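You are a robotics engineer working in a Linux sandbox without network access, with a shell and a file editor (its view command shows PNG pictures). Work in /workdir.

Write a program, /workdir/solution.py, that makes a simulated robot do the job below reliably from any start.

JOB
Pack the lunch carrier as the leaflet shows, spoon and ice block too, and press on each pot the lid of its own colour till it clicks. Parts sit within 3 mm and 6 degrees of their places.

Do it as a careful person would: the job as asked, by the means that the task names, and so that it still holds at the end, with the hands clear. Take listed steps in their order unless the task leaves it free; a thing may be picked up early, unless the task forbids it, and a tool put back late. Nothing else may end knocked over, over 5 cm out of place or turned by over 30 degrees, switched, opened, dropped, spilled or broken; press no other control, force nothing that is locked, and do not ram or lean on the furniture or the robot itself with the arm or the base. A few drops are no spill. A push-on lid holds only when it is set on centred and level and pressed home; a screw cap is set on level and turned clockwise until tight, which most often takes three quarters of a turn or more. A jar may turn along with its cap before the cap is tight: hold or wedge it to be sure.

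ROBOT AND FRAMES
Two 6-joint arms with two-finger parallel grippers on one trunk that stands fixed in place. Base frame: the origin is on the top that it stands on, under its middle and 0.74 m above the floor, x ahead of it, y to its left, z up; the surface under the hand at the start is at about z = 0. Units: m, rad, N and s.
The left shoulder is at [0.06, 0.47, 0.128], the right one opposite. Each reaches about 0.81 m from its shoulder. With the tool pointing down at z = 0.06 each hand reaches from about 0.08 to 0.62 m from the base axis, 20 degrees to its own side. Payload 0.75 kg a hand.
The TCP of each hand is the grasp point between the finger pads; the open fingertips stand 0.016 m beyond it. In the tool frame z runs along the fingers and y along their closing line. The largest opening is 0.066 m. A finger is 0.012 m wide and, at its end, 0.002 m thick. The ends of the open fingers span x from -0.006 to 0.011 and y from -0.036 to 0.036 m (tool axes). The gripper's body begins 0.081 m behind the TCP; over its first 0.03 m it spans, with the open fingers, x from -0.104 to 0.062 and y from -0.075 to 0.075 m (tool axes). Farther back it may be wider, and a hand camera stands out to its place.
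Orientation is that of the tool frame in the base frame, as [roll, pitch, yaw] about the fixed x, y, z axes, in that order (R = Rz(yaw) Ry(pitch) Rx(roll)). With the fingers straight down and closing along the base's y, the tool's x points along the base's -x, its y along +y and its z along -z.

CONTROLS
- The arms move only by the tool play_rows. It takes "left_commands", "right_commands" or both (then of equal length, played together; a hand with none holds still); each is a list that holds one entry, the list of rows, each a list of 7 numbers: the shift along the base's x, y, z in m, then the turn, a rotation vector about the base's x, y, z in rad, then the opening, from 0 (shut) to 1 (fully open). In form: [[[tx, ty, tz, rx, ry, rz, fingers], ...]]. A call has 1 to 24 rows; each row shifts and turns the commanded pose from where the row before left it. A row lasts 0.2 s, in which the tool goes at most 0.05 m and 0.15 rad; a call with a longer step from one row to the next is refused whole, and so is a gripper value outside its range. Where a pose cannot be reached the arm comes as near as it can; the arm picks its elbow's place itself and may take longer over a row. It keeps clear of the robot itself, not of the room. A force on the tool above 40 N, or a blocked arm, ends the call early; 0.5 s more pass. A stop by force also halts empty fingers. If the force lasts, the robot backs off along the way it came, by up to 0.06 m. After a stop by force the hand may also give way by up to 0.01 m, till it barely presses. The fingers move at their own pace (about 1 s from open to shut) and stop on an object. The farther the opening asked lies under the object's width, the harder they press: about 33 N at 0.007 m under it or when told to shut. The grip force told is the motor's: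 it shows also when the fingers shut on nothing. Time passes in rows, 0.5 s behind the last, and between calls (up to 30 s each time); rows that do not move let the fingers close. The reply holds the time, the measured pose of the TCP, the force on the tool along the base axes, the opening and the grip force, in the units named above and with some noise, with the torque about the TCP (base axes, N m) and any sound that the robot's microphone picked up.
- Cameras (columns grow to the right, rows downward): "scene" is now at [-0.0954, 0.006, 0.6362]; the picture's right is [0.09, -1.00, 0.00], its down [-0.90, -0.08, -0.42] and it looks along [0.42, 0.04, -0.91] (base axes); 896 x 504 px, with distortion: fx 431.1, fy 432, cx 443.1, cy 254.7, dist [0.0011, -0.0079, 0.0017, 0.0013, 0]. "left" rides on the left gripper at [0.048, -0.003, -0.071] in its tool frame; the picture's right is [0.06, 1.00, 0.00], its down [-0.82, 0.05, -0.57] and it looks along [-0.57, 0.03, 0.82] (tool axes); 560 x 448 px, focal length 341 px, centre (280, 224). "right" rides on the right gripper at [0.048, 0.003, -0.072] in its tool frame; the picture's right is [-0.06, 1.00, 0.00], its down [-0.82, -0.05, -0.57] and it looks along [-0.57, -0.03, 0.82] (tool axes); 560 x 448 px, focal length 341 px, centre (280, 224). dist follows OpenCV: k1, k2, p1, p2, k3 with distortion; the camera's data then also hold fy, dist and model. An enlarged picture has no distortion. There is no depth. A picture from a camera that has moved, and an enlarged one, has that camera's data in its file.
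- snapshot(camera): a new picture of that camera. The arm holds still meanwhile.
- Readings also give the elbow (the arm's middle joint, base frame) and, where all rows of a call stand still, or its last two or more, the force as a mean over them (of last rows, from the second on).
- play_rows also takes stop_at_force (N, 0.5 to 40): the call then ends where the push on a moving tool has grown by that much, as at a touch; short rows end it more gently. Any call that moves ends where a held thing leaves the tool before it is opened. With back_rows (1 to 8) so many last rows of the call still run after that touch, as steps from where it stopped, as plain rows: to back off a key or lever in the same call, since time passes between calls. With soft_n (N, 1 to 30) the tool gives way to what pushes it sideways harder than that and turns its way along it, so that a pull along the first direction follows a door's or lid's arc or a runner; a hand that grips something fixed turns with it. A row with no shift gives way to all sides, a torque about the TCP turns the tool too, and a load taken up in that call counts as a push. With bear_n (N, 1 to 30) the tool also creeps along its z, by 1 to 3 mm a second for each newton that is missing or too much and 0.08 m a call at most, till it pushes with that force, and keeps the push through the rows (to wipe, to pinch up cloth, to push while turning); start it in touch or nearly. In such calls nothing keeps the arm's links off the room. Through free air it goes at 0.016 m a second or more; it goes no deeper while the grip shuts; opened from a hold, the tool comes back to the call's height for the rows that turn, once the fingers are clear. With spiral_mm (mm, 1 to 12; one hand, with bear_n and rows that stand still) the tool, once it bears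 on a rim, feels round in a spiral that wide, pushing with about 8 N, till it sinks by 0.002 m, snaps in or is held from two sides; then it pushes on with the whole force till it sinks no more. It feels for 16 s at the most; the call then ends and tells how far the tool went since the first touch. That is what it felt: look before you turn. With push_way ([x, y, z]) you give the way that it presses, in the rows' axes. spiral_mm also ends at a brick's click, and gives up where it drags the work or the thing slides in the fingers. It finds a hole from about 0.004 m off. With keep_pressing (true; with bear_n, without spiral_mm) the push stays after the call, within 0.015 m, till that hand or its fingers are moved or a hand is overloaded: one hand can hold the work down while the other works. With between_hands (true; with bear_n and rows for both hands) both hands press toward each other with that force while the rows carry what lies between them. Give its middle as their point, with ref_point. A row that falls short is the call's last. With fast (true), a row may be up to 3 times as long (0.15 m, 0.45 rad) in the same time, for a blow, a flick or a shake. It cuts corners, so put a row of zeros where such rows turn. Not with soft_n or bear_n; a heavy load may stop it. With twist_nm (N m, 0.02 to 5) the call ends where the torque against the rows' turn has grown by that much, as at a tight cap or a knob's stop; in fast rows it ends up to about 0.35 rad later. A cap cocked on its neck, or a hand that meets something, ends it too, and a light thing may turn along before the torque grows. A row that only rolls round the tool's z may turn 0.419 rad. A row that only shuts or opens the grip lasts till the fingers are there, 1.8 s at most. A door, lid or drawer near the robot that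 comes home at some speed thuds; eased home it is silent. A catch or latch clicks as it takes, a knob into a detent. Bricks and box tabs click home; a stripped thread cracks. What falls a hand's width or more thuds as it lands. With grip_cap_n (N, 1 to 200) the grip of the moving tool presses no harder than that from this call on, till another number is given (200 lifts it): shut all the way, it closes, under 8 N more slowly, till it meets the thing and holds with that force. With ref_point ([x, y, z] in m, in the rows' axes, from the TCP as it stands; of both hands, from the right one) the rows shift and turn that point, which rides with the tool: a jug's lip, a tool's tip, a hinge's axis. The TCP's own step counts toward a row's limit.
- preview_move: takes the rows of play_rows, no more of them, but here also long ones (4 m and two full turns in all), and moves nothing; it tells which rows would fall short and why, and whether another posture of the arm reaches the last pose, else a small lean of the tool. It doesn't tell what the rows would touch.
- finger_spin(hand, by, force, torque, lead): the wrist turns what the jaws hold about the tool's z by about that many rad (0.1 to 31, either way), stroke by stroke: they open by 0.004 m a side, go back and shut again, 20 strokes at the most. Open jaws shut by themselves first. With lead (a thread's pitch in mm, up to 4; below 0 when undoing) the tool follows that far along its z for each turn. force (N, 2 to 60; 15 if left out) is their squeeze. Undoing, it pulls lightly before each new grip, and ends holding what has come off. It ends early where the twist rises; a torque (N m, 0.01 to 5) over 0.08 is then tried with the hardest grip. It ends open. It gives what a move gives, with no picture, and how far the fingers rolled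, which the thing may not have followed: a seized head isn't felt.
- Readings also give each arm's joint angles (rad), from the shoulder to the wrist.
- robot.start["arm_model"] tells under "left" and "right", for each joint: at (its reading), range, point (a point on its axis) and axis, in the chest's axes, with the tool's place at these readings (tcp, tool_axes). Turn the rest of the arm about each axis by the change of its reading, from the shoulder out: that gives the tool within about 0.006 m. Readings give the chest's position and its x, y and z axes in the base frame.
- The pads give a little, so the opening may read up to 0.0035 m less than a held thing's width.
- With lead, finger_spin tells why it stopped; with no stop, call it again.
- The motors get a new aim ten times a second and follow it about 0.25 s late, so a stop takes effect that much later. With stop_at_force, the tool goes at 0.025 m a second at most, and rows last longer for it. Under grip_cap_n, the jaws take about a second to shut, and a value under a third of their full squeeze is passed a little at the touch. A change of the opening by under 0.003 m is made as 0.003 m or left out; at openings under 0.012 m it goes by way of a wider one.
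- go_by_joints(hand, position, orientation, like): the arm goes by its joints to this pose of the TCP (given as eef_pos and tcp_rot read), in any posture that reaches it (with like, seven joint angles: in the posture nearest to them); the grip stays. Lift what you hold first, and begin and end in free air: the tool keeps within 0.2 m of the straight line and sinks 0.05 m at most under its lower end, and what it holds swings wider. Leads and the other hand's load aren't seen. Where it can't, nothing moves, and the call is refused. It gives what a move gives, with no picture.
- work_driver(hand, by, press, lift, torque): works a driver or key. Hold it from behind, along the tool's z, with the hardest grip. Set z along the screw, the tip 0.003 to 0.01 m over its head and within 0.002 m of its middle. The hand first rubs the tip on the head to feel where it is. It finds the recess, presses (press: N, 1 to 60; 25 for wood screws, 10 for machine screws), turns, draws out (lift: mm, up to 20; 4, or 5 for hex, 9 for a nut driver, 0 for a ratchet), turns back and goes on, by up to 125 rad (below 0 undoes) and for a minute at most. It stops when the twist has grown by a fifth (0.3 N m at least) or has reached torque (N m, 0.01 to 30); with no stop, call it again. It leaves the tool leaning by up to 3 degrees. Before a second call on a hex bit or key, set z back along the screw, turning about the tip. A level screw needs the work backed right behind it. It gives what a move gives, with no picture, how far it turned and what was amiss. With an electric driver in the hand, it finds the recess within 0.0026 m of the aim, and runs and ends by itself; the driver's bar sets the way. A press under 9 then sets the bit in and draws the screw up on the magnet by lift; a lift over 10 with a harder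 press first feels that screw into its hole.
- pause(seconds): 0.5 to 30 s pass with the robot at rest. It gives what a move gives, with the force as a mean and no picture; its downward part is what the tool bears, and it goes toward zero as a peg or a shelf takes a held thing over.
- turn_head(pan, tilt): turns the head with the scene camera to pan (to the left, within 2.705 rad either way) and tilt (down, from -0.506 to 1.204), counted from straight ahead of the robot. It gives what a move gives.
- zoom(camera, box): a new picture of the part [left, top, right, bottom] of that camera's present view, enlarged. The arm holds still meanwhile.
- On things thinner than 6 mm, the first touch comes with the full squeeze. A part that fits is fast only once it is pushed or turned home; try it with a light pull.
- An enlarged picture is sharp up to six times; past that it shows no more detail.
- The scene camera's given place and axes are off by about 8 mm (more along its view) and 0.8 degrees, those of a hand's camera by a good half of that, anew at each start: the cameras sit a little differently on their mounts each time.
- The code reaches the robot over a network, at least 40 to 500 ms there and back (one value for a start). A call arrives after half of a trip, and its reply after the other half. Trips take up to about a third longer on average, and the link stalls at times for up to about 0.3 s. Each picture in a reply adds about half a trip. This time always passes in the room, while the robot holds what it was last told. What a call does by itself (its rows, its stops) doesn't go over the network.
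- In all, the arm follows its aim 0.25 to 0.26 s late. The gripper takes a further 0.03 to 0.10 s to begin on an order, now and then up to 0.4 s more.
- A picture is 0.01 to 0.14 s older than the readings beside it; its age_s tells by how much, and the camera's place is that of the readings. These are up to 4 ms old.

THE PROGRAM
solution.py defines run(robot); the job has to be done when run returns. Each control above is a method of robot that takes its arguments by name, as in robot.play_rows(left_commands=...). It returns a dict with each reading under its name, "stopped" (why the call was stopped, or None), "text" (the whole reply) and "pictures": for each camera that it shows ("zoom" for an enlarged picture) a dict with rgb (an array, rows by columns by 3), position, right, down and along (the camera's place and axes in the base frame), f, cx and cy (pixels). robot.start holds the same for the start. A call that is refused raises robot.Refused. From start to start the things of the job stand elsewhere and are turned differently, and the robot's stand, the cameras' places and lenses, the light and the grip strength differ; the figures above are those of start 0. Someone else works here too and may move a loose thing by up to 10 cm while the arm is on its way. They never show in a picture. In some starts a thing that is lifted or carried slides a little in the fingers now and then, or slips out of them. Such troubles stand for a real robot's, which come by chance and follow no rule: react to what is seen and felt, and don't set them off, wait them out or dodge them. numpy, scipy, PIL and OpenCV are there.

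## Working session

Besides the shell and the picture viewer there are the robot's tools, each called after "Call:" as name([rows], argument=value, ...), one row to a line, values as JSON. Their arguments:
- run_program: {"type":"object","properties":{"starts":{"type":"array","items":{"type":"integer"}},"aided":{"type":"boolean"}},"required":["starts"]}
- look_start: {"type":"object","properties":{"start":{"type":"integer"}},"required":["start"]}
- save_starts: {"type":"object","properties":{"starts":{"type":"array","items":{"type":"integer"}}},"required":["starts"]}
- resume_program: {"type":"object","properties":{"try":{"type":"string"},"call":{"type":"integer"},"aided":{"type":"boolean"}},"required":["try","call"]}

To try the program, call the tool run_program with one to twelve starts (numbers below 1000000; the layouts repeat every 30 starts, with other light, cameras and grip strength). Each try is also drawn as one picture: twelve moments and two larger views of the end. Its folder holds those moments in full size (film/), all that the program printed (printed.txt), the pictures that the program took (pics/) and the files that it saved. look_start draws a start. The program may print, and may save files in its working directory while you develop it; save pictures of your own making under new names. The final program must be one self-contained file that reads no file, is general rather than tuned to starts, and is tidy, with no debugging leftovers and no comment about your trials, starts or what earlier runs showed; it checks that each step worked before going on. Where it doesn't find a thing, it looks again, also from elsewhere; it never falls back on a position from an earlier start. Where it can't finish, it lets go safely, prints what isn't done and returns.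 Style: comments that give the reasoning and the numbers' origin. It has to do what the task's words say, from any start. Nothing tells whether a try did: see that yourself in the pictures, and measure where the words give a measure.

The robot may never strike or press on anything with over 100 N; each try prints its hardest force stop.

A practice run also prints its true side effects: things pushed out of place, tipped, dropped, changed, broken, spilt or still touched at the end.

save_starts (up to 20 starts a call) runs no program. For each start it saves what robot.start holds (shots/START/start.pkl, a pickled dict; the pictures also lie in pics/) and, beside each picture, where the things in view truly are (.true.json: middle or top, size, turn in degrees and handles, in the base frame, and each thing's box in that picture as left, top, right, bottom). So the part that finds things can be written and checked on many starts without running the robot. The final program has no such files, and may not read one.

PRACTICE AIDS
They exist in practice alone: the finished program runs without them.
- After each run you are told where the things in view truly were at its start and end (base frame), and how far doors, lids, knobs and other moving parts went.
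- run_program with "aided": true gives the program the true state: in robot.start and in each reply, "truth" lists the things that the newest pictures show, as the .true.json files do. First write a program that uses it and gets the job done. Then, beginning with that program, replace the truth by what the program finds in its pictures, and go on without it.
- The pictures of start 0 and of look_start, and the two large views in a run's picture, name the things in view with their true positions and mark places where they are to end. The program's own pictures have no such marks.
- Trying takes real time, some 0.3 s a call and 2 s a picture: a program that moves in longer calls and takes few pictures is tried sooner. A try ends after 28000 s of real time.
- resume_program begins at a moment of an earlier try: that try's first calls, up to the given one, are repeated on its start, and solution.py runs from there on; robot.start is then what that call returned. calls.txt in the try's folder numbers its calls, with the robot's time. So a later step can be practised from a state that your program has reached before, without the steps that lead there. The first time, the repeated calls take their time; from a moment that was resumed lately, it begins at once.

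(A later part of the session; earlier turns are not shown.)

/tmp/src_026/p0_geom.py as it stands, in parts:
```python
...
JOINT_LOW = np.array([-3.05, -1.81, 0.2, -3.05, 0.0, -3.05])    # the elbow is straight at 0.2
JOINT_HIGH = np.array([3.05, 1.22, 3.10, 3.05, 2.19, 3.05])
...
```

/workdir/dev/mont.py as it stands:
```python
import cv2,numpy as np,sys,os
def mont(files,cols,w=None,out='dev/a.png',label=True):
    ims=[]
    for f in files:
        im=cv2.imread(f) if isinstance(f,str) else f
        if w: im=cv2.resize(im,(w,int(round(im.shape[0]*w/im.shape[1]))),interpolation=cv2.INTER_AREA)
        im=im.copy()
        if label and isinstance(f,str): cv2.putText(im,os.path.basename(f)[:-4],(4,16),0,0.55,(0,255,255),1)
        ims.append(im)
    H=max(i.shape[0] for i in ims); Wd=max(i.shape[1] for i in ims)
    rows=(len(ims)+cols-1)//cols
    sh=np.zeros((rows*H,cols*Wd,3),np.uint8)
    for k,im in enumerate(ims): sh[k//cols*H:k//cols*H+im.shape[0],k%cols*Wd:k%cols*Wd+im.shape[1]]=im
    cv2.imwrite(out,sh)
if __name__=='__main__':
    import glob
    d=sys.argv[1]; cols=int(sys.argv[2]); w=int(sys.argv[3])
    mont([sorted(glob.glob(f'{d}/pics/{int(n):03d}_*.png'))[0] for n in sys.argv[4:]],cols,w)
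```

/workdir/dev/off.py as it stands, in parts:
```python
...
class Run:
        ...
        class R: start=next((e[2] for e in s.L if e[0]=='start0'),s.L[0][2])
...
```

Call:
run_program(starts=[258,259,260,261,262,263,264,265,266,267,268,269])

```text
start 258: the program ran to its end; ended at 590 s after 374 calls; force stops 0; side effects: none; picture: runs/036_start258/film.png
truly, at the start (base frame, m): lunch carrier middle [0.276, 0.046, 0.014], turned -92.0 degrees; carrot pot middle [0.421, 0.277, 0.022], turned 169.0 degrees; pea pot middle [0.067, 0.163, 0.022], turned 98.0 degrees; plum pot middle [0.339, 0.247, 0.022], turned 61.0 degrees; mango pot middle [0.223, 0.41, 0.022], turned 145.0 degrees; beetroot pot middle [0.453, 0.4, 0.022], turned -110.0 degrees; ice block middle [0.261, 0.269, 0.032], turned -24.0 degrees; feeding spoon middle [0.359, -0.304, 0.006], turned -101.0 degrees; orange pot lid middle [0.309, -0.136, 0.007], turned -73.0 degrees; green pot lid middle [0.207, -0.29, 0.007], turned -11.0 degrees; purple pot lid middle [0.499, -0.316, 0.007], turned -76.0 degrees; yellow pot lid middle [0.195, -0.165, 0.007], turned 31.0 degrees; red pot lid middle [0.463, -0.141, 0.007], turned 1.0 degrees; leaflet middle [0.612, 0.029, 0.133], turned -89.0 degrees
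truly, at the end (base frame, m): lunch carrier middle [0.276, 0.047, 0.014], turned -92.0 degrees; carrot pot middle [0.34, 0.125, 0.032], turned 88.0 degrees; pea pot middle [0.337, 0.045, 0.032], turned 88.0 degrees; plum pot middle [0.334, -0.037, 0.032], turned -2.0 degrees; mango pot middle [0.261, 0.128, 0.032], turned 88.0 degrees; beetroot pot middle [0.256, 0.046, 0.032], turned 178.0 degrees; ice block middle [0.254, -0.032, 0.042], turned -92.0 degrees; feeding spoon middle [0.194, 0.057, 0.024], turned -92.0 degrees; orange pot lid middle [0.34, 0.125, 0.052], turned -92.0 degrees; green pot lid middle [0.337, 0.045, 0.052], turned 88.0 degrees; purple pot lid middle [0.334, -0.037, 0.052], turned -2.0 degrees; yellow pot lid middle [0.261, 0.128, 0.052], turned -2.0 degrees; red pot lid middle [0.256, 0.046, 0.052], turned -92.0 degrees
The carrier is packed.
real 591 cpu 29 pics 88

start 259: the program ran to its end; ended at 580 s after 349 calls; force stops 0; side effects: none; picture: runs/036_start259/film.png
truly, at the start (base frame, m): lunch carrier middle [0.232, 0.074, 0.014], turned -11.0 degrees; carrot pot middle [-0.024, 0.243, 0.022], turned -105.0 degrees; pea pot middle [0.278, 0.477, 0.022], turned -2.0 degrees; plum pot middle [0.039, 0.327, 0.022], turned 4.0 degrees; mango pot middle [0.358, 0.393, 0.022], turned 13.0 degrees; beetroot pot middle [0.256, 0.265, 0.022], turned 128.0 degrees; ice block middle [0.122, 0.283, 0.032], turned 71.0 degrees; feeding spoon middle [0.399, -0.239, 0.006], turned -151.0 degrees; orange pot lid middle [0.115, -0.132, 0.007], turned 79.0 degrees; green pot lid middle [0.369, -0.356, 0.007], turned 90.0 degrees; purple pot lid middle [0.235, -0.124, 0.007], turned 168.0 degrees; yellow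 pot lid middle [0.261, -0.319, 0.007], turned 76.0 degrees; red pot lid middle [0.174, -0.235, 0.007], turned 30.0 degrees; leaflet middle [0.546, 0.04, 0.133], turned -90.0 degrees
truly, at the end (base frame, m): lunch carrier middle [0.232, 0.074, 0.014], turned -11.0 degrees; carrot pot middle [0.165, 0.149, 0.032], turned -101.0 degrees; pea pot middle [0.243, 0.133, 0.032], turned -101.0 degrees; plum pot middle [0.322, 0.118, 0.032], turned 79.0 degrees; mango pot middle [0.15, 0.071, 0.032], turned -11.0 degrees; beetroot pot middle [0.228, 0.056, 0.032], turned 79.0 degrees; ice block middle [0.307, 0.041, 0.042], turned 169.0 degrees; feeding spoon middle [0.209, -0.006, 0.024], turned -11.0 degrees; orange pot lid middle [0.165, 0.149, 0.052], turned 79.0 degrees; green pot lid middle [0.243, 0.133, 0.052], turned 79.0 degrees; purple pot lid middle [0.322, 0.118, 0.052], turned 79.0 degrees; yellow pot lid middle [0.15, 0.071, 0.052], turned 79.0 degrees; red pot lid middle [0.228, 0.056, 0.052], turned 79.0 degrees
stopped in row 7 (left hand): the held thing left the tool; the commanded pose is now the measured one
The carrier is packed.
real 553 cpu 19 pics 86

start 260: the program ran to its end; ended at 584 s after 354 calls; force stops 0; side effects: none; picture: runs/036_start260/film.png
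truly, at the start (base frame, m): lunch carrier middle [0.345, -0.055, 0.014], turned -4.0 degrees; carrot pot middle [0.125, 0.266, 0.022], turned 80.0 degrees; pea pot middle [0.241, 0.208, 0.022], turned -143.0 degrees; plum pot middle [0.144, 0.028, 0.022], turned -18.0 degrees; mango pot middle [0.248, 0.114, 0.022], turned 124.0 degrees; beetroot pot middle [0.42, 0.119, 0.022], turned 133.0 degrees; ice block middle [0.568, 0.184, 0.032], turned 74.0 degrees; feeding spoon middle [0.382, -0.484, 0.006], turned -131.0 degrees; orange pot lid middle [0.147, -0.354, 0.007], turned 142.0 degrees; green pot lid middle [0.182, -0.224, 0.007], turned -97.0 degrees; purple pot lid middle [0.317, -0.325, 0.007], turned -151.0 degrees; yellow pot lid middle [0.442, -0.233, 0.007], turned 1.0 degrees; red pot lid middle [0.143, -0.108, 0.007], turned -85.0 degrees; leaflet middle [0.608, -0.118, 0.133], turned -92.0 degrees
truly, at the end (base frame, m): lunch carrier middle [0.345, -0.055, 0.014], turned -4.0 degrees; carrot pot middle [0.27, 0.011, 0.032], turned 86.0 degrees; pea pot middle [0.348, 0.006, 0.032], turned -94.0 degrees; plum pot middle [0.429, 0.001, 0.032], turned -4.0 degrees; mango pot middle [0.264, -0.069, 0.032], turned -94.0 degrees; beetroot pot middle [0.345, -0.073, 0.032], turned 86.0 degrees; ice block middle [0.425, -0.08, 0.042], turned -4.0 degrees; feeding spoon middle [0.332, -0.138, 0.024], turned -4.0 degrees; orange pot lid middle [0.27, 0.011, 0.052], turned 86.0 degrees; green pot lid middle [0.348, 0.006, 0.052], turned 176.0 degrees; purple pot lid middle [0.429, 0.001, 0.052], turned 86.0 degrees; yellow pot lid middle [0.264, -0.069, 0.052], turned -4.0 degrees; red pot lid middle [0.345, -0.073, 0.052], turned -94.0 degrees
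The carrier is packed.
real 590 cpu 30 pics 86

start 261: the program ran to its end; ended at 674 s after 410 calls; force stops 0; side effects: none; picture: runs/036_start261/film.png
truly, at the start (base frame, m): lunch carrier middle [0.364, -0.045, 0.014], turned -91.0 degrees; carrot pot middle [0.242, 0.189, 0.022], turned -5.0 degrees; pea pot middle [0.144, 0.104, 0.022], turned -114.0 degrees; plum pot middle [0.208, 0.294, 0.022], turned 34.0 degrees; mango pot middle [0.356, 0.228, 0.022], turned -104.0 degrees; beetroot pot middle [0.476, 0.236, 0.022], turned -171.0 degrees; ice block middle [0.353, 0.154, 0.032], turned -61.0 degrees; feeding spoon middle [0.546, -0.368, 0.006], turned 93.0 degrees; orange pot lid middle [0.439, -0.247, 0.007], turned 121.0 degrees; green pot lid middle [0.124, -0.153, 0.007], turned -132.0 degrees; purple pot lid middle [0.419, -0.359, 0.007], turned -79.0 degrees; yellow pot lid middle [0.06, -0.249, 0.007], turned 137.0 degrees; red pot lid middle [0.298, -0.302, 0.007], turned 112.0 degrees; leaflet middle [0.593, -0.053, 0.133], turned -90.0 degrees
truly, at the end (base frame, m): lunch carrier middle [0.364, -0.044, 0.014], turned -91.0 degrees; carrot pot middle [0.426, 0.034, 0.032], turned 179.0 degrees; pea pot middle [0.424, -0.046, 0.032], turned -91.0 degrees; plum pot middle [0.422, -0.126, 0.032], turned -1.0 degrees; mango pot middle [0.345, 0.035, 0.032], turned -91.0 degrees; beetroot pot middle [0.346, -0.043, 0.032], turned 89.0 degrees; ice block middle [0.343, -0.125, 0.042], turned -91.0 degrees; feeding spoon middle [0.28, -0.038, 0.024], turned -91.0 degrees; orange pot lid middle [0.426, 0.034, 0.052], turned 179.0 degrees; green pot lid middle [0.424, -0.046, 0.052], turned -91.0 degrees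; purple pot lid middle [0.422, -0.126, 0.052], turned -1.0 degrees; yellow pot lid middle [0.345, 0.035, 0.052], turned -1.0 degrees; red pot lid middle [0.346, -0.043, 0.052], turned 179.0 degrees
The carrier is packed.
real 669 cpu 41 pics 96

start 262: the program ran to its end; ended at 620 s after 346 calls; force stops 0; side effects: none; picture: runs/036_start262/film.png
truly, at the start (base frame, m): lunch carrier middle [0.306, 0.0, 0.014], turned -90.0 degrees; carrot pot middle [0.17, 0.174, 0.022], turned -77.0 degrees; pea pot middle [0.259, 0.218, 0.022], turned -88.0 degrees; plum pot middle [0.456, -0.046, 0.022], turned -87.0 degrees; mango pot middle [0.047, 0.169, 0.022], turned -84.0 degrees; beetroot pot middle [0.363, 0.386, 0.022], turned 82.0 degrees; ice block middle [0.087, 0.252, 0.032], turned 150.0 degrees; feeding spoon middle [0.352, -0.364, 0.006], turned -43.0 degrees; orange pot lid middle [0.143, 0.014, 0.007], turned -108.0 degrees; green pot lid middle [0.271, -0.25, 0.007], turned -18.0 degrees; purple pot lid middle [0.097, -0.108, 0.007], turned 152.0 degrees; yellow pot lid middle [0.171, -0.333, 0.007], turned 175.0 degrees; red pot lid middle [0.152, -0.232, 0.007], turned 7.0 degrees; leaflet middle [0.604, -0.017, 0.133], turned -89.0 degrees
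truly, at the end (base frame, m): lunch carrier middle [0.306, 0.0, 0.014], turned -90.0 degrees; carrot pot middle [0.368, 0.079, 0.032], turned -90.0 degrees; pea pot middle [0.368, 0.001, 0.032], turned -90.0 degrees; plum pot middle [0.368, -0.08, 0.032], turned 180.0 degrees; mango pot middle [0.288, 0.08, 0.032], turned -90.0 degrees; beetroot pot middle [0.288, 0.001, 0.032], turned 0.0 degrees; ice block middle [0.287, -0.079, 0.042], turned -90.0 degrees; feeding spoon middle [0.223, 0.008, 0.024], turned -90.0 degrees; orange pot lid middle [0.368, 0.079, 0.052], turned -90.0 degrees; green pot lid middle [0.368, 0.001, 0.052], turned 0.0 degrees; purple pot lid middle [0.368, -0.08, 0.052], turned 180.0 degrees; yellow pot lid middle [0.288, 0.08, 0.052], turned 90.0 degrees; red pot lid middle [0.288, 0.001, 0.052], turned 0.0 degrees
the yellow lid has moved
The carrier is packed.
real 591 cpu 17 pics 85

start 263: the program ran to its end; ended at 663 s after 409 calls; force stops 0; side effects: none; picture: runs/036_start263/film.png
truly, at the start (base frame, m): lunch carrier middle [0.325, -0.108, 0.014], turned -90.0 degrees; carrot pot middle [0.092, 0.241, 0.022], turned 39.0 degrees; pea pot middle [0.223, 0.27, 0.022], turned -133.0 degrees; plum pot middle [0.103, -0.173, 0.022], turned 157.0 degrees; mango pot middle [0.265, 0.096, 0.022], turned -137.0 degrees; beetroot pot middle [0.432, 0.068, 0.022], turned -102.0 degrees; ice block middle [0.303, 0.194, 0.032], turned 49.0 degrees; feeding spoon middle [0.474, -0.512, 0.006], turned 170.0 degrees; orange pot lid middle [0.242, -0.346, 0.007], turned -180.0 degrees; green pot lid middle [0.145, -0.062, 0.007], turned 37.0 degrees; purple pot lid middle [0.081, -0.285, 0.007],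 turned -178.0 degrees; yellow pot lid middle [0.214, -0.474, 0.007], turned 136.0 degrees; red pot lid middle [0.326, -0.394, 0.007], turned 28.0 degrees; leaflet middle [0.602, -0.079, 0.133], turned -93.0 degrees
truly, at the end (base frame, m): lunch carrier middle [0.326, -0.107, 0.014], turned -90.0 degrees; carrot pot middle [0.386, -0.028, 0.032], turned 180.0 degrees; pea pot middle [0.387, -0.106, 0.032], turned -180.0 degrees; plum pot middle [0.387, -0.188, 0.032], turned 90.0 degrees; mango pot middle [0.307, -0.027, 0.032], turned -180.0 degrees; beetroot pot middle [0.306, -0.108, 0.032], turned -180.0 degrees; ice block middle [0.306, -0.187, 0.042], turned -89.0 degrees; feeding spoon middle [0.242, -0.102, 0.024], turned -89.0 degrees; orange pot lid middle [0.386, -0.028, 0.052], turned -90.0 degrees; green pot lid middle [0.387, -0.106, 0.052], turned 90.0 degrees; purple pot lid middle [0.387, -0.188, 0.052], turned 90.0 degrees; yellow pot lid middle [0.307, -0.027, 0.052], turned -180.0 degrees; red pot lid middle [0.306, -0.108, 0.052], turned 90.0 degrees
the green pot has moved
the fingers met something at the yellow lid
The carrier is packed.
real 655 cpu 45 pics 100

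start 264: the program ran to its end; ended at 704 s after 395 calls; force stops 0; side effects: none; picture: runs/036_start264/film.png
truly, at the start (base frame, m): lunch carrier middle [0.352, -0.004, 0.014], turned -91.0 degrees; carrot pot middle [0.21, 0.331, 0.022], turned -109.0 degrees; pea pot middle [0.305, 0.293, 0.022], turned -52.0 degrees; plum pot middle [0.408, 0.224, 0.022], turned -77.0 degrees; mango pot middle [0.417, 0.345, 0.022], turned -147.0 degrees; beetroot pot middle [0.32, 0.174, 0.022], turned -147.0 degrees; ice block middle [0.184, 0.142, 0.032], turned 111.0 degrees; feeding spoon middle [0.446, -0.348, 0.006], turned 64.0 degrees; orange pot lid middle [0.342, -0.409, 0.007], turned 114.0 degrees; green pot lid middle [0.105, -0.099, 0.007], turned 60.0 degrees; purple pot lid middle [0.294, -0.279, 0.007], turned -111.0 degrees; yellow pot lid middle [0.135, -0.332, 0.007], turned -44.0 degrees; red pot lid middle [0.419, -0.212, 0.007], turned -75.0 degrees; leaflet middle [0.595, 0.017, 0.133], turned -94.0 degrees
truly, at the end (base frame, m): lunch carrier middle [0.353, -0.003, 0.014], turned -91.0 degrees; carrot pot middle [0.415, 0.076, 0.032], turned 179.0 degrees; pea pot middle [0.414, -0.004, 0.032], turned 89.0 degrees; plum pot middle [0.412, -0.084, 0.032], turned 179.0 degrees; mango pot middle [0.336, 0.078, 0.032], turned 89.0 degrees; beetroot pot middle [0.334, -0.003, 0.032], turned -91.0 degrees; ice block middle [0.333, -0.082, 0.042], turned -90.0 degrees; feeding spoon middle [0.27, 0.005, 0.024], turned -90.0 degrees; orange pot lid middle [0.415, 0.076, 0.052], turned 180.0 degrees; green pot lid middle [0.414, -0.004, 0.052], turned 89.0 degrees; purple pot lid middle [0.412, -0.084, 0.052],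 turned -91.0 degrees; yellow pot lid middle [0.336, 0.078, 0.052], turned 179.0 degrees; red pot lid middle [0.334, -0.003, 0.052], turned -91.0 degrees
The carrier is packed.
real 678 cpu 32 pics 92

start 265: the program ran to its end; ended at 950 s after 486 calls; force stops 0; side effects: none; picture: runs/036_start265/film.png
truly, at the start (base frame, m): lunch carrier middle [0.345, 0.055, 0.014], turned 85.0 degrees; carrot pot middle [0.455, 0.383, 0.022], turned 112.0 degrees; pea pot middle [0.177, 0.361, 0.022], turned 48.0 degrees; plum pot middle [0.046, 0.149, 0.022], turned 28.0 degrees; mango pot middle [0.162, 0.139, 0.022], turned 143.0 degrees; beetroot pot middle [0.407, 0.287, 0.022], turned 4.0 degrees; ice block middle [0.29, 0.31, 0.032], turned 147.0 degrees; feeding spoon middle [0.413, -0.297, 0.006], turned -25.0 degrees; orange pot lid middle [0.286, -0.32, 0.007], turned -168.0 degrees; green pot lid middle [0.154, -0.01, 0.007], turned 139.0 degrees; purple pot lid middle [0.117, -0.327, 0.007], turned -13.0 degrees; yellow pot lid middle [0.231, -0.232, 0.007], turned 3.0 degrees; red pot lid middle [0.403, -0.175, 0.007], turned 79.0 degrees; leaflet middle [0.574, 0.049, 0.133], turned -89.0 degrees
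truly, at the end (base frame, m): lunch carrier middle [0.346, 0.055, 0.014], turned 85.0 degrees; carrot pot middle [0.278, -0.019, 0.032], turned -5.0 degrees; pea pot middle [0.285, 0.06, 0.032], turned -5.0 degrees; plum pot middle [0.291, 0.14, 0.032], turned -5.0 degrees; mango pot middle [0.358, -0.025, 0.032], turned -94.0 degrees; beetroot pot middle [0.365, 0.055, 0.032], turned -5.0 degrees; ice block middle [0.371, 0.133, 0.042], turned -95.0 degrees; feeding spoon middle [0.429, 0.042, 0.024], turned 85.0 degrees; orange pot lid middle [0.278, -0.019, 0.052], turned -95.0 degrees; green pot lid middle [0.285, 0.06, 0.052], turned 85.0 degrees; purple pot lid middle [0.291, 0.14, 0.052], turned 175.0 degrees; yellow pot lid middle [0.358, -0.025, 0.052], turned -4.0 degrees; red pot lid middle [0.365, 0.055, 0.052], turned 85.0 degrees
the pink spoon does not sit in its place
stopped in row 12 (left hand): the held thing left the tool; the commanded pose is now the measured one
the blue ice block is not where it was
the blue ice block has moved
the blue ice block has moved
The carrier is packed.
real 958 cpu 172 pics 114

start 266: the program ran to its end; ended at 627 s after 347 calls; force stops 0; side effects: none; picture: runs/036_start266/film.png
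truly, at the start (base frame, m): lunch carrier middle [0.241, 0.046, 0.014], turned 167.0 degrees; carrot pot middle [0.267, 0.4, 0.022], turned 156.0 degrees; pea pot middle [0.41, 0.245, 0.022], turned 84.0 degrees; plum pot middle [0.231, 0.314, 0.022], turned 122.0 degrees; mango pot middle [0.315, 0.244, 0.022], turned 151.0 degrees; beetroot pot middle [0.121, 0.334, 0.022], turned -110.0 degrees; ice block middle [0.464, 0.398, 0.032], turned -157.0 degrees; feeding spoon middle [0.395, -0.433, 0.006], turned 174.0 degrees; orange pot lid middle [0.375, -0.35, 0.007], turned -175.0 degrees; green pot lid middle [0.553, -0.247, 0.007], turned -2.0 degrees; purple pot lid middle [0.312, -0.262, 0.007], turned 20.0 degrees; yellow pot lid middle [0.201, -0.311, 0.007], turned -59.0 degrees; red pot lid middle [0.357, -0.142, 0.007], turned 69.0 degrees; leaflet middle [0.588, 0.124, 0.133], turned -97.0 degrees
truly, at the end (base frame, m): lunch carrier middle [0.241, 0.047, 0.014], turned 167.0 degrees; carrot pot middle [0.306, -0.03, 0.032], turned 167.0 degrees; pea pot middle [0.227, -0.013, 0.032], turned -13.0 degrees; plum pot middle [0.15, 0.006, 0.032], turned 77.0 degrees; mango pot middle [0.323, 0.049, 0.032], turned 167.0 degrees; beetroot pot middle [0.245, 0.067, 0.032], turned -103.0 degrees; ice block middle [0.167, 0.085, 0.042], turned 167.0 degrees; feeding spoon middle [0.265, 0.128, 0.024], turned 167.0 degrees; orange pot lid middle [0.306, -0.03, 0.052], turned -103.0 degrees; green pot lid middle [0.227, -0.013, 0.052], turned 77.0 degrees; purple pot lid middle [0.15, 0.006, 0.052], turned 77.0 degrees; yellow pot lid middle [0.323, 0.049, 0.052], turned 77.0 degrees; red pot lid middle [0.245, 0.067, 0.052], turned 77.0 degrees
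The carrier is packed.
real 611 cpu 39 pics 84

start 267: the program ran to its end; ended at 560 s after 351 calls; force stops 0; side effects: none; picture: runs/036_start267/film.png
truly, at the start (base frame, m): lunch carrier middle [0.306, 0.1, 0.014], turned -90.0 degrees; carrot pot middle [0.077, 0.115, 0.022], turned -106.0 degrees; pea pot middle [0.568, 0.347, 0.022], turned 124.0 degrees; plum pot middle [0.295, 0.325, 0.022], turned -56.0 degrees; mango pot middle [0.475, 0.317, 0.022], turned -1.0 degrees; beetroot pot middle [0.081, 0.243, 0.022], turned 43.0 degrees; ice block middle [0.474, 0.133, 0.032], turned -108.0 degrees; feeding spoon middle [0.54, -0.255, 0.006], turned -170.0 degrees; orange pot lid middle [0.186, -0.089, 0.007], turned -171.0 degrees; green pot lid middle [0.157, 0.074, 0.007], turned 101.0 degrees; purple pot lid middle [0.45, -0.161, 0.007], turned 98.0 degrees; yellow pot lid middle [0.293, -0.223, 0.007], turned -175.0 degrees; red pot lid middle [0.319, -0.141, 0.007], turned -72.0 degrees; leaflet middle [0.611, 0.046, 0.133], turned -91.0 degrees
truly, at the end (base frame, m): lunch carrier middle [0.307, 0.1, 0.014], turned -90.0 degrees; carrot pot middle [0.367, 0.18, 0.032], turned 0.0 degrees; pea pot middle [0.368, 0.099, 0.032], turned -90.0 degrees; plum pot middle [0.368, 0.019, 0.032], turned -90.0 degrees; mango pot middle [0.287, 0.18, 0.032], turned 0.0 degrees; beetroot pot middle [0.288, 0.101, 0.032], turned -1.0 degrees; ice block middle [0.288, 0.019, 0.042], turned -90.0 degrees; feeding spoon middle [0.224, 0.107, 0.024], turned -90.0 degrees; orange pot lid middle [0.367, 0.18, 0.052], turned -90.0 degrees; green pot lid middle [0.368, 0.099, 0.052], turned 0.0 degrees; purple pot lid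 middle [0.368, 0.019, 0.052], turned 180.0 degrees; yellow pot lid middle [0.287, 0.18, 0.052], turned -180.0 degrees; red pot lid middle [0.288, 0.101, 0.052], turned 179.0 degrees
The carrier is packed.
real 571 cpu 35 pics 85

start 268: the program ran to its end; ended at 635 s after 353 calls; force stops 0; side effects: none; picture: runs/036_start268/film.png
truly, at the start (base frame, m): lunch carrier middle [0.198, 0.018, 0.014], turned 5.0 degrees; carrot pot middle [0.37, 0.465, 0.022], turned -115.0 degrees; pea pot middle [0.091, 0.221, 0.022], turned -35.0 degrees; plum pot middle [0.208, 0.226, 0.022], turned -53.0 degrees; mango pot middle [0.305, 0.262, 0.022], turned 36.0 degrees; beetroot pot middle [0.412, 0.162, 0.022], turned -94.0 degrees; ice block middle [0.339, 0.172, 0.032], turned 138.0 degrees; feeding spoon middle [0.432, -0.351, 0.006], turned 5.0 degrees; orange pot lid middle [0.081, -0.188, 0.007], turned 22.0 degrees; green pot lid middle [0.398, -0.236, 0.007], turned 55.0 degrees; purple pot lid middle [0.189, -0.143, 0.007], turned 94.0 degrees; yellow pot lid middle [0.258, -0.235, 0.007], turned -31.0 degrees; red pot lid middle [0.239, -0.375, 0.007], turned 93.0 degrees; leaflet middle [0.58, -0.023, 0.133], turned -91.0 degrees
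truly, at the end (base frame, m): lunch carrier middle [0.198, 0.02, 0.014], turned 5.0 degrees; carrot pot middle [0.113, 0.074, 0.032], turned -175.0 degrees; pea pot middle [0.193, 0.08, 0.032], turned 5.0 degrees; plum pot middle [0.273, 0.088, 0.032], turned -85.0 degrees; mango pot middle [0.12, -0.007, 0.032], turned 5.0 degrees; beetroot pot middle [0.199, 0.0, 0.032], turned -175.0 degrees; ice block middle [0.28, 0.008, 0.042], turned -175.0 degrees; feeding spoon middle [0.198, -0.065, 0.024], turned 5.0 degrees; orange pot lid middle [0.113, 0.074, 0.052], turned 5.0 degrees; green pot lid middle [0.193, 0.08, 0.052], turned 95.0 degrees; purple pot lid middle [0.273, 0.088, 0.052], turned 95.0 degrees; yellow pot lid middle [0.12, -0.007, 0.052], turned 5.0 degrees; red pot lid middle [0.199, 0.0, 0.052], turned 95.0 degrees
The carrier is packed.
real 619 cpu 18 pics 86

start 269: the program ran to its end; ended at 996 s after 497 calls; force stops 0; side effects: none; picture: runs/036_start269/film.png
truly, at the start (base frame, m): lunch carrier middle [0.313, 0.144, 0.014], turned -100.0 degrees; carrot pot middle [0.333, 0.442, 0.022], turned -49.0 degrees; pea pot middle [0.227, 0.457, 0.022], turned -16.0 degrees; plum pot middle [0.025, 0.312, 0.022], turned 152.0 degrees; mango pot middle [0.078, 0.219, 0.022], turned 31.0 degrees; beetroot pot middle [0.181, 0.332, 0.022], turned -9.0 degrees; ice block middle [0.374, 0.538, 0.032], turned 147.0 degrees; feeding spoon middle [0.498, -0.277, 0.006], turned -66.0 degrees; orange pot lid middle [0.293, -0.227, 0.007], turned 121.0 degrees; green pot lid middle [0.13, 0.017, 0.007], turned 153.0 degrees; purple pot lid middle [0.126, -0.153, 0.007], turned 80.0 degrees; yellow pot lid middle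 [0.089, -0.248, 0.007], turned -154.0 degrees; red pot lid middle [0.277, -0.128, 0.007], turned -56.0 degrees
truly, at the end (base frame, m): lunch carrier middle [0.314, 0.143, 0.014], turned -100.0 degrees; carrot pot middle [0.389, 0.211, 0.032], turned -100.0 degrees; pea pot middle [0.375, 0.132, 0.032], turned -11.0 degrees; plum pot middle [0.358, 0.053, 0.032], turned 170.0 degrees; mango pot middle [0.309, 0.226, 0.032], turned 170.0 degrees; beetroot pot middle [0.295, 0.147, 0.032], turned -11.0 degrees; ice block middle [0.28, 0.069, 0.042], turned 80.0 degrees; feeding spoon middle [0.233, 0.165, 0.024], turned -100.0 degrees; orange pot lid middle [0.389, 0.211, 0.052], turned 80.0 degrees; green pot lid middle [0.375, 0.132, 0.052], turned -101.0 degrees; purple pot lid middle [0.358, 0.053, 0.052], turned 80.0 degrees; yellow pot lid middle [0.309, 0.226, 0.052], turned -100.0 degrees; red pot lid middle [0.295, 0.147, 0.052], turned -101.0 degrees
stopped in row 6 (left hand): the held thing left the tool; the commanded pose is now the measured one
stopped in row 12 (left hand): the held thing left the tool; the commanded pose is now the measured one
stopped in row 9 (left hand): the held thing left the tool; the commanded pose is now the measured one
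the orange lid has moved
the orange lid has moved
the orange lid has moved
The carrier is packed.
real 1010 cpu 187 pics 124
```

```bash
cd /workdir; mkdir -p dev/bak/src_036 && cp src/*.py dev/bak/src_036/; for s in 258 259 260 261 262 263 264 265 266 267 268 269; do echo -n "$s "; grep "packed pink spoon \[\|packed pink spoon None\|audit pink" runs/036_start$s/dev.txt | awk '{gsub(/[][]/," "); printf "%s(%s,%s) ", substr($2,1,1),$5,$6}'; echo; done; echo; grep -B12 -A3 "TROUBLE the fingers met" runs/036_start263/dev.txt | cut -c1-140; echo; grep "MOVE\|TROUBLE\|search\|picked" runs/036_start265/dev.txt | tail -22 | cut -c1-200;  echo; grep "MOVE\|TROUBLE\|search\|picked" runs/036_start269/dev.txt | cut -c1-200
```

```text
258 p(-0.7,0.9) a(-0.8,0.7) a(-0.8,0.7) 
259 p(-0.3,0.1) a(-1.,0.1) a(-0.8,0.2) 
260 p(-1.4,-0.5) a(-1.2,-0.5) a(-1.2,-0.5) 
261 p(0.1,-0.5) a(0.9,-0.8) a(1.6,-0.6) 
262 p(-1.2,-0.7) a(-1.2,-0.8) a(-1.2,-0.8) 
263 p(0.7,0.2) a(0.5,-0.1) a(0.6,-0.1) 
264 p(0.,0.2) a(-0.6,-0.) a(-0.6,-0.) 
265 p(-2.4,-0.5) p(-1.4,-0.3) a(-0.9,-0.7) a(-0.9,-0.8) 
266 p(1.4,-0.7) a(1.1,-0.6) a(1.,-0.6) 
267 p(-1.2,0.4) a(-1.4,0.2) a(-1.5,0.3) 
268 p(-1.,-0.1) a(-1.3,-0.3) a(-1.3,-0.2) 
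269 p(-0.8,-0.2) a(-0.5,-0.3) a(-0.5,-0.4) 

[250] packed purple lid [ 0.5  0.3  0.3 -6.3  7.5 -1.7]
[250] MOVE yellow lid right 1.07 15 [ 0.31  -0.024  0.045]
[251]   mv r n14 dq [ 11   5   7  -9 -11  24] miss [ 0.5  0.2 -2.3] [-13  -5  -8] F [ 3.5  1.5 -0.8] 
[252]   mv r n4 dq [ -4   5   0  -2 -11   0] miss [ 2.1 -0.4 -1.2] [ 1 -7 -2] F [-0.1  0.2  2.4] 
[253]   fit yellow lid pic63 1.00 n166 d [-6.  -3.3  0.2] [ 0  0 19]
[254]   mv r n7 dq [ 5  8 -6 -3  3 -1] miss [ 1.2  0.5 -0.1] [-3  5  7] F [0.9 0.6 3.1] 
[255]   mv r n1 dq [-6 -5 -2  5  1 -4] miss [0.5 0.  1. ] [ 6 -3 -7] F [-1.  -1.   1.8] 
[256]   fit yellow lid pic64 1.00 n224 d [ 0.2 -0.1 -0.4] [0 0 0]
[257]   mv r n4 dq [-10  19  24  -3 -43   2] miss [-3.4 -1.9 -8.8] [ 3  1 -4] F [1.6 0.4 2.5] 
[258]   mv r n2 dq [-10  20  23  -3 -42   2] miss [-3.2 -1.9 -8.7] [ 3  1 -4] F [0.8 0.7 2.6] 
[259]   mv r n2 dq [-10  20  22  -3 -42   2] miss [-3.  -1.9 -8.6] [ 3  1 -4] F [-0.9  1.   2.5] 
[260]   mv r n2 dq [ -9  20  22  -3 -41   2] miss [-2.9 -1.7 -8.5] [ 3  1 -4] F [ 0.2 -0.5  2.3] 
[260] TROUBLE the fingers met something at the yellow lid
[261]   mv r n9 dq [ 3 -4 -2 -3 12  4] miss [-1.2 -0.4  1.8] [-5  4 -1] F [ 0.1  0.  -3.2] 
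[262]   mv r n9 dq [ -5 -12   9   3   1 -11] miss [-3.2 -0.3  0.6] [ 3 -2  6] F [-3.5  0.8 -2.9] 
[264]   fit carrier pic65 0.66 n96 d [-0.1  0.2  0.3] [ 0  0 -1]

[399] TROUBLE the blue ice block is not where it was
[404] search blue ice block [(132, 81, 332, 244, 9), (130, 99, 362, 193, 18), (130, 81, 332, 244, 9), (128, 98, 362, 193, 18), (93, 99, 355, 189, 27)]
[404] MOVE blue ice block left 0.46 90 [0.482 0.48  0.012]
[407] search blue ice block [(150, 79, 331, 242, 12), (150, 79, 331, 242, 12), (150, 79, 331, 242, 12), (150, 79, 331, 242, 12), (88, 101, 360, 191, 23)]
[410] search blue ice block [(121, 70, 331, 245, 4), (98, 69, 330, 244, 4), (91, 69, 330, 244, 4), (71, 110, 357, 195, 25), (63, 111, 357, 195, 25)]
[413] search blue ice block [(156, 100, 359, 191, 23), (156, 100, 359, 191, 23), (156, 100, 359, 191, 23), (156, 101, 359, 191, 23), (156, 79, 331, 242, 12)]
[416] search blue ice block [(73, 111, 357, 195, 24), (63, 111, 357, 196, 25), (63, 111, 357, 196, 25), (62, 111, 357, 196, 24), (52, 90, 357, 191, 11)]
[416] TROUBLE the blue ice block has moved
[416] MOVE blue ice block left 0.77 -60 [0.434 0.388 0.012]
[420] search blue ice block [(173, 79, 331, 242, 12), (173, 79, 331, 242, 12), (170, 79, 331, 242, 12), (170, 79, 331, 242, 12), (170, 79, 331, 242, 12)]
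[420] TROUBLE the blue ice block has moved
[420] MOVE blue ice block left 0.56 60 [0.466 0.332 0.012]
[424] search blue ice block [(152, 80, 331, 242, 12), (152, 80, 331, 242, 12), (151, 80, 331, 242, 12), (90, 100, 360, 191, 23), (90, 100, 360, 191, 23)]
[427] search blue ice block [(202, 80, 331, 242, 12), (202, 80, 331, 242, 12), (202, 80, 331, 242, 12), (119, 100, 360, 191, 23), (119, 100, 360, 191, 23)]
[429] picked blue ice block 0.0492 [-0.5 -1.5  1.2 -4.   0.6 -6.1]
[438] search blue ice block [(202, 90, 466, 332, 13), (202, 90, 466, 332, 13), (202, 90, 466, 332, 13), (119, 90, 436, 384, 13), (119, 90, 436, 384, 13)]
[438] MOVE blue ice block left 0.33 -52 [0.45 0.36 0.  ]
[444] search blue ice block [(126, 90, 465, 332, 12), (126, 90, 436, 384, 12), (126, 90, 436, 384, 12), (126, 90, 465, 332, 12), (126, 90, 436, 384, 12)]
[447] search blue ice block [(137, 90, 465, 332, 12), (137, 90, 465, 332, 12), (137, 90, 436, 384, 12), (137, 90, 465, 332, 12), (137, 90, 436, 384, 12)]
[449] picked blue ice block 0.0492 [ -1.4   0.2  -0.4 -10.8   0.1  -0.3]
[461] MOVE blue ice block left 0.06 0 [0.354 0.135 0.011]
[468] picked blue ice block 0.0492 [  0.3  -0.9   0.3   1.6  -1.9 -11.9]

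[5] MOVE orange pot left 0.3 0 [0.392 0.222 0.011]
[19] picked orange pot 0.049 [ -0.3   0.5  -0.6   1.6  -0.7 -10.2]
[34] MOVE green pot left 0.45 0 [0.38  0.143 0.011]
[41] picked green pot 0.049 [ 1.2 -0.8 -0.7  2.1  4.4 -0.2]
[52] MOVE purple pot left 0.59 8 [0.367 0.066 0.01 ]
[59] picked purple pot 0.049 [-1.1 -1.8 -0.8  2.  -0.4  5.2]
[73] MOVE yellow pot left 0.3 0 [0.318 0.234 0.011]
[81] picked yellow pot 0.0493 [ 0.3  1.   1.3  4.9  3.9 13.4]
[82] TROUBLE stopped in row 6 (left hand): the held thing left the tool; the commanded pose is now the measured one
[89] search yellow pot [(785, 1, 87, 227, 0), (767, 1, 87, 227, 0), (765, 1, 87, 227, 0), (765, 1, 87, 227, 0), (757, 1, 87, 227, 0)]
[89] MOVE yellow pot left 0.32 0 [0.315 0.234 0.011]
[97] picked yellow pot 0.049 [-0.2 -1.6 -0.1 -0.7 -1.7  2.2]
[111] MOVE red pot left 0.42 0 [0.3   0.157 0.011]
[118] picked red pot 0.049 [ 0.3 -1.  -0.2 -0.4  0.4  0.4]
[137] MOVE orange lid right 2.22 0 [ 0.24 -0.03  0.  ]
[151] picked orange lid 0.0554 [ 2.3  0.2  0.7 -4.6 -7.6 -2. ]
[159] MOVE orange lid left 0.19 0 [0.392 0.219 0.045]
[170] picked orange lid 0.0551 [-0.3 -0.2  0.   3.2  0.5  4. ]
[171] TROUBLE stopped in row 12 (left hand): the held thing left the tool; the commanded pose is now the measured one
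[177] search orange lid [(397, 0, 237, -34, 0), (397, 0, 237, -34, 0), (397, 0, 237, -34, 0), (203, 180, 237, -34, 13), (203, 180, 237, -34, 13)]
[177] MOVE orange lid left 0.23 0 [0.392 0.219 0.045]
[186] picked orange lid 0.0551 [-0.5 -0.5  1.2  0.4 -2.9 -4.9]
[188] TROUBLE stopped in row 9 (left hand): the held thing left the tool; the commanded pose is now the measured one
[193] search orange lid [(46, 96, 357, 207, 66), (45, 105, 334, 98, 84), (45, 175, 372, 210, 62), (43, 71, 357, 91, 48), (43, 174, 372, 210, 62)]
[194] search orange lid [(43, 4, 336, 77, 52), (43, 4, 335, 76, 53), (31, 36, 342, 78, 45), (29, 70, 355, 90, 50), (29, 110, 357, 103, 55)]
[195] search orange lid []
[196] search orange lid [(45, 105, 335, 98, 84), (44, 105, 335, 98, 83), (39, 110, 369, 105, 40), (38, 105, 333, 97, 85), (37, 75, 331, 85, 82)]
[196] MOVE orange lid left 1.08 -75 [0.503 0.51  0.028]
[198] search orange lid [(34, 115, 368, 95, 49), (33, 66, 364, 85, 45), (33, 116, 368, 95, 48), (29, 95, 376, 192, 79), (20, 87, 383, 206, 56)]
[198] TROUBLE the orange lid has moved
[198] MOVE orange lid left 0.59 -60 [0.504 0.453 0.028]
[201] search orange lid [(46, 79, 368, 90, 38), (45, 103, 370, 102, 40), (45, 78, 368, 90, 37), (44, 99, 370, 101, 40), (38, 81, 372, 93, 47)]
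[204] search orange lid [(100, 75, 367, 93, 36), (100, 75, 367, 93, 36), (100, 106, 370, 104, 39), (100, 75, 367, 93, 36), (100, 75, 367, 93, 36)]
[206] picked orange lid 0.0551 [ 1.5 -1.2  1.   1.7 -4.4 -1. ]
[214] search orange lid [(65, 90, 511, 449, 27), (64, 90, 511, 449, 27), (57, 90, 501, 455, 27), (40, 90, 501, 456, 27), (32, 90, 501, 454, 27)]
[214] MOVE orange lid left 2.45 -90 [0.447 0.516 0.028]
[216] search orange lid [(114, 91, 515, 447, 28), (103, 91, 515, 447, 28), (103, 91, 515, 447, 28), (102, 90, 504, 453, 27), (99, 90, 504, 453, 27)]
[216] TROUBLE the orange lid has moved
[216] MOVE orange lid left 2.54 -90 [0.447 0.516 0.028]
[220] search orange lid [(206, 90, 504, 449, 28), (206, 90, 504, 449, 28), (206, 90, 504, 449, 28), (206, 90, 504, 449, 28), (206, 90, 504, 449, 28)]
[220] TROUBLE the orange lid has moved
[220] MOVE orange lid left 3.61 -68 [0.447 0.516 0.028]
[224] search orange lid [(94, 90, 506, 452, 28), (94, 90, 506, 452, 28), (94, 90, 506, 452, 28), (83, 90, 517, 446, 28), (83, 90, 517, 446, 28)]
[227] search orange lid [(110, 90, 506, 452, 28), (108, 90, 506, 452, 28), (108, 90, 506, 452, 28), (108, 90, 506, 452, 28), (108, 90, 506, 452, 28)]
[233] picked orange lid 0.0554 [ 1.4 -1.1  1.1 -8.7 -7.8 -0.2]
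[241] search orange lid [(71, 90, 454, 503, 28), (69, 90, 454, 503, 28), (69, 90, 454, 503, 28), (62, 90, 447, 515, 28), (60, 90, 447, 515, 28)]
[241] MOVE orange lid left 0.38 -45 [0.51 0.39 0.  ]
[243] search orange lid [(110, 90, 448, 512, 27), (110, 90, 448, 512, 27), (110, 90, 448, 512, 27), (107, 90, 448, 512, 27), (96, 90, 454, 501, 27)]
[246] search orange lid [(161, 90, 448, 513, 27), (161, 90, 448, 513, 27), (161, 90, 448, 513, 27), (161, 90, 448, 513, 27), (161, 90, 448, 513, 27)]
[248] picked orange lid 0.0554 [ 0.1 -0.3  1.6 -0.9  0.6  4.1]
[256] MOVE orange lid left 0.21 0 [0.392 0.219 0.045]
[266] picked orange lid 0.0551 [ 0.6  0.8  1.5  0.9 -2.8 10. ]
[285] MOVE green lid left 0.21 0 [0.379 0.14  0.045]
[293] picked green lid 0.0551 [ 1.3 -0.7  1.1 -2.3  0.9 -1.3]
[311] MOVE purple lid right 0.84 -15 [0.361 0.062 0.045]
[322] picked purple lid 0.0554 [-0.8 -2.1 -1.  -6.   0.5  0.2]
[343] MOVE yellow lid right 2.23 0 [0.12 0.06 0.  ]
[351] picked yellow lid 0.0554 [ 0.9  1.1  0.5  3.8 -0.8 -2.3]
[359] MOVE yellow lid left 0.2 0 [0.313 0.234 0.045]
[371] picked yellow lid 0.0551 [ 0.5 -0.1  0.2  0.5 -6.7  2.4]
[399] MOVE red lid left 1.57 -22 [0.296 0.156 0.045]
[408] picked red lid 0.0547 [ 1.1 -0.6 -0.6  1.9 -1.5 -1.9]
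[437] MOVE pink spoon right 1.65 -22 [0.234 0.146 0.018]
[446] picked pink spoon 0.013 [ 1.1 -0.7 -0.1 -2.   0.9 -3.1]
[471] MOVE blue ice block left 0.05 0 [0.286 0.076 0.011]
[478] picked blue ice block 0.023 [2.5 0.5 0.5 0.5 1.2 3.8]
```

```bash
cd /workdir; sed -n '/TROUBLE the fingers met/,/picked yellow lid/p' runs/036_start263/dev.txt | grep -v "  mv " | cut -c1-160; python dev/show2.py 4 400 036_263:63,64,67,68
```

```text
[260] TROUBLE the fingers met something at the yellow lid
[264]   fit carrier pic65 0.66 n96 d [-0.1  0.2  0.3] [ 0  0 -1]
[265] search yellow lid [(414, 0, 218, -468, 0), (414, 0, 218, -468, 0), (414, 0, 218, -468, 0), (333, 1, 217, -466, 3), (329, 1, 217, -465, 3)]
[265] survey 0 True []
[265] MOVE yellow lid right 1.43 15 [ 0.31  -0.023  0.045]
[268]   fit yellow lid pic67 1.00 n162 d [-1.9 -1.9  0. ] [ 0  0 -2]
[271]   fit yellow lid pic68 1.00 n223 d [ 0.  -0.  -0.1] [0 0 1]
[279] picked yellow lid 0.0553 [-2.   1.7 -4.   2.4  7.2  2.1]
```

View /workdir/dev/a.png

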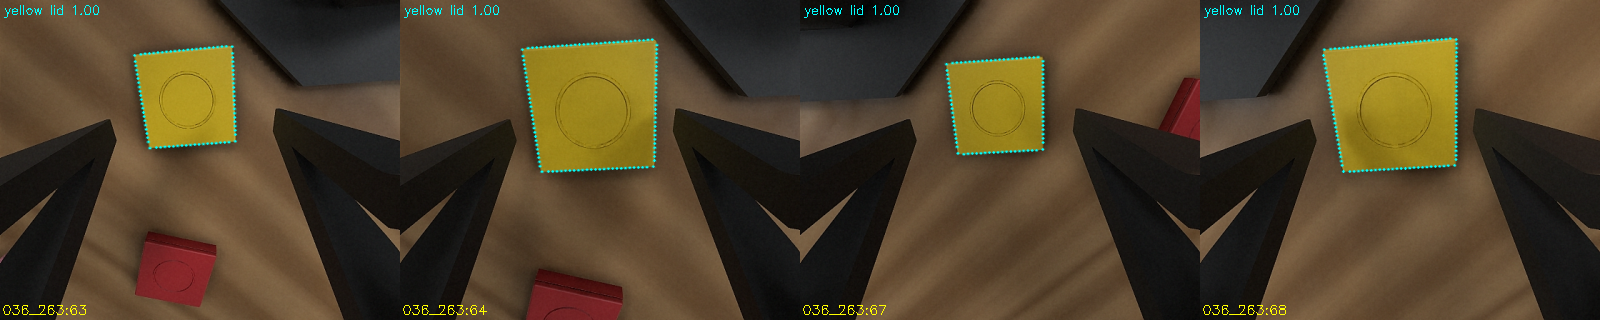

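```bash
cd /workdir/dev; python - <<'E'
from off import *
r=Run('036_start263')
print(JOINT_LOW,JOINT_HIGH)
for n in (255,257,258,260,270,272,273,274,275,276,277,278,279):
    e=r.calls[n]; R=e[4]
    print(n,e[2],R.get('right_eef_pos'),R.get('right_joint angles'),R.get('stopped'),[l[:200] for l in R['text'].splitlines() if not l.startswith(('left','right','clock','chest','head','stops so'))], np.round(np.array(e[3]['right_commands'][0])[:,:3].sum(0)*1e3,1) if e[2]=='play_rows' else '')
E
sed -n '/fit yellow lid pic68/,/picked yellow lid/p' ../runs/036_start263/dev.txt | cut -c1-140; cat ../src/p0_geom.py | sed -n 60,153p
```

```text
[-3.05 -1.81  0.2  -3.05  0.   -3.05] [3.05 1.22 3.1  3.05 2.19 3.05]
255 play_rows [0.2202, -0.4634, 0.0386] [0.202, -0.271, 0.0, 2.574, -0.148, 1.056, -0.485] None [] [ 2.4  1.4 -2.5]
257 play_rows [0.2213, -0.4647, 0.0286] [0.192, -0.241, 0.0, 2.59, -0.154, 1.002, -0.482] None [] [ -2.9  -3.8 -18.7]
258 play_rows [0.2211, -0.4647, 0.0285] [0.192, -0.241, 0.0, 2.592, -0.154, 1.002, -0.482] None [] [-3.6 -1.9 -8.6]
260 play_rows [0.2208, -0.4648, 0.0283] [0.192, -0.239, 0.0, 2.592, -0.154, 1.002, -0.482] None [] [-3.3 -2.  -8.6]
270 play_rows [0.223, -0.4814, 0.0401] [-0.257, -0.258, 0.0, 2.562, 0.175, 1.068, 0.454] None [] [ 7.  -1.  -0.1]
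272 play_rows [0.2233, -0.4816, 0.026] [-0.253, -0.222, 0.0, 2.588, 0.18, 0.99, 0.436] None [] [ -7.5   3.5 -21.4]
273 play_rows [0.2231, -0.4815, 0.0256] [-0.253, -0.22, 0.0, 2.59, 0.18, 0.988, 0.436] None [] [-2.8  2.1 -5. ]
274 play_rows [0.223, -0.4814, 0.0255] [-0.253, -0.22, 0.0, 2.59, 0.18, 0.988, 0.436] None [] [-2.6  2.  -4.6]
275 play_rows [0.2228, -0.4814, 0.0255] [-0.253, -0.22, 0.0, 2.592, 0.18, 0.988, 0.436] None [] [-2.6  1.9 -4.5]
276 play_rows [0.2228, -0.4813, 0.0254] [-0.253, -0.22, 0.0, 2.592, 0.18, 0.988, 0.436] None [] [-2.   2.3 -4.5]
277 play_rows [0.2226, -0.4812, 0.0252] [-0.253, -0.22, 0.0, 2.592, 0.18, 0.988, 0.436] None [] [-3.   2.1 -4.8]
278 play_rows [0.2224, -0.4812, 0.0252] [-0.253, -0.22, 0.0, 2.592, 0.18, 0.988, 0.436] None [] [-2.5  1.8 -4.7]
279 play_rows [0.2226, -0.4812, 0.025] [-0.253, -0.22, 0.0, 2.594, 0.18, 0.986, 0.436] None [] [0. 0. 0.]
[271]   fit yellow lid pic68 1.00 n223 d [ 0.  -0.  -0.1] [0 0 1]
[272]   mv r n4 dq [  7  13  14   4 -20   2] miss [-2.7  2.1 -5. ] [2 6 0] F [ 0.3 -0.1  1.7] 
[273]   mv r n2 dq [  7  12  12   4 -18   2] miss [-2.5  2.  -4.6] [2 6 0] F [-0.9 -0.7  2.5] 
[274]   mv r n1 dq [  7  12  12   4 -18   2] miss [-2.4  1.9 -4.5] [2 6 0] F [0.5 0.6 2.6] 
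[275]   mv r n1 dq [  5  12  12   5 -18  -1] miss [-2.2  2.  -4.5] [3 5 0] F [1.3 0.7 1.9] 
[276]   mv r n1 dq [  6  10  12   4 -19   1] miss [-2.2  1.9 -4.4] [2 4 0] F [ 0.9 -0.4  2.4] 
[277]   mv r n2 dq [  5  11  11   4 -17  -1] miss [-2.   1.8 -4.2] [2 4 2] F [ 0.3 -1.3  2.8] 
[278]   mv r n1 dq [  6  12  10   4 -17  -1] miss [-1.8  1.8 -4.2] [2 4 2] F [ 0.5 -0.7  1.6] 
[279] picked yellow lid 0.0553 [-2.   1.7 -4.   2.4  7.2  2.1]
def raised(T, dz):
    return flat(0, 0, 0, dz) @ T


def yaw_of(T):
    return np.arctan2(T[1, 0], T[0, 0])


def lean_of(T):
    return np.arccos(np.clip(T[2, 2], -1, 1))


def wrap(a, period=2 * np.pi):
    return (a + period / 2) % period - period / 2


def rotvec(R):
    axis = np.array([R[2, 1] - R[1, 2], R[0, 2] - R[2, 0], R[1, 0] - R[0, 1]]) / 2
    sine, cosine = np.linalg.norm(axis), (np.trace(R) - 1) / 2
    if sine > 1e-6:
        return axis * np.arctan2(sine, cosine) / sine
    return axis if cosine > 0 else cv2.Rodrigues(R.copy())[0].ravel()


def twist(x):
    """Pose from a shift and a rotation vector."""
    return pose(cv2.Rodrigues(np.array(x[3:], float))[0], x[:3])


def untwist(T):
    return np.r_[T[:3, 3], rotvec(T[:3, :3])]


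def spread(shift, turn):
    """Covariance of a twist from standard deviations (one for all axes, or one per axis)."""
    return np.diag(np.r_[np.ones(3) * shift, np.ones(3) * turn] ** 2)


# ---------------------------------------------------------------- the arms' kinematics

# Link lengths and joint ranges are those of robot.start["arm_model"]. The six angles used here
# are waist, shoulder, elbow, forearm roll, wrist pitch and spin.
SIDE = {'left': 1, 'right': -1}
UPPER_ARM, ELBOW_BEND, FOREARM, WRIST_TO_TCP = np.hypot(0.3, 0.06), np.arctan2(0.06, 0.3), 0.3, 0.1997
JOINT_LOW = np.array([-3.05, -1.81, 0.2, -3.05, 0.0, -3.05])    # the elbow is straight at 0.2
JOINT_HIGH = np.array([3.05, 1.22, 3.10, 3.05, 2.19, 3.05])
TOOL_DOWN = np.diag([-1.0, 1.0, -1.0])
FINGERTIP = np.array([0.0035, 0.0, 0.0165])     # middle of the fingers' ends, tool frame
FULL_OPENING = 0.066
# Nominal camera poses in the tool frame; the true ones are learnt from the fingers' outlines.
HAND_CAMERA = {'left': twist([0.0476, -0.0028, -0.0713, -0.4902, -0.4619, 1.4595]),
               'right': twist([0.0474, 0.0028, -0.0718, -0.4692, -0.4980, 1.5745])}


def shoulder(hand):
    return np.array([0.06, 0.47 * SIDE[hand], 0.128])


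def links(hand, q):
    """Elbow, wrist and tool pose at these joint angles."""
    waist = rz(q[0])
    elbow = shoulder(hand) + waist @ ry(q[1] + ELBOW_BEND)[:, 2] * UPPER_ARM
    forearm = waist @ ry(q[1] + q[2])
    wrist = elbow + forearm[:, 2] * FOREARM
    R = forearm @ rz(q[3]) @ ry(q[4]) @ rz(q[5])
    return elbow, wrist, pose(R, wrist + R[:, 2] * WRIST_TO_TCP)


def forward(hand, q):
    return links(hand, q)[2]


def inverse(hand, T):
    """Joint angles, elbow up, for a tool pose; out of reach the elbow comes out straight."""
    d = T[:3, 3] - T[:3, 2] * WRIST_TO_TCP - shoulder(hand)
    span = np.linalg.norm(d)
    waist, slope = np.arctan2(d[1], d[0]), np.arctan2(np.hypot(d[0], d[1]), d[2])
    above = np.arccos(min(1, (UPPER_ARM ** 2 + span ** 2 - FOREARM ** 2) / (2 * UPPER_ARM * span)))
    below = np.arccos(min(1, (FOREARM ** 2 + span ** 2 - UPPER_ARM ** 2) / (2 * FOREARM * span)))
    lift = slope - above - ELBOW_BEND
    W = (rz(waist) @ ry(slope + below)).T @ T[:3, :3]
    return np.array([waist, lift, slope + below - lift, np.arctan2(W[1, 2], W[0, 2]),
                     np.arccos(np.clip(W[2, 2], -1, 1)), np.arctan2(W[2, 1], -W[2, 0])])


def tool_pose(position, heading, tilt=0.0):
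    """Tool pointing down, its camera looking toward heading, the fingertips tilted that way."""
    return pose(rz(heading) @ ry(-tilt) @ TOOL_DOWN, position)


def heading_of(T):
    return np.arctan2(-T[0, 1], T[1, 1])
```

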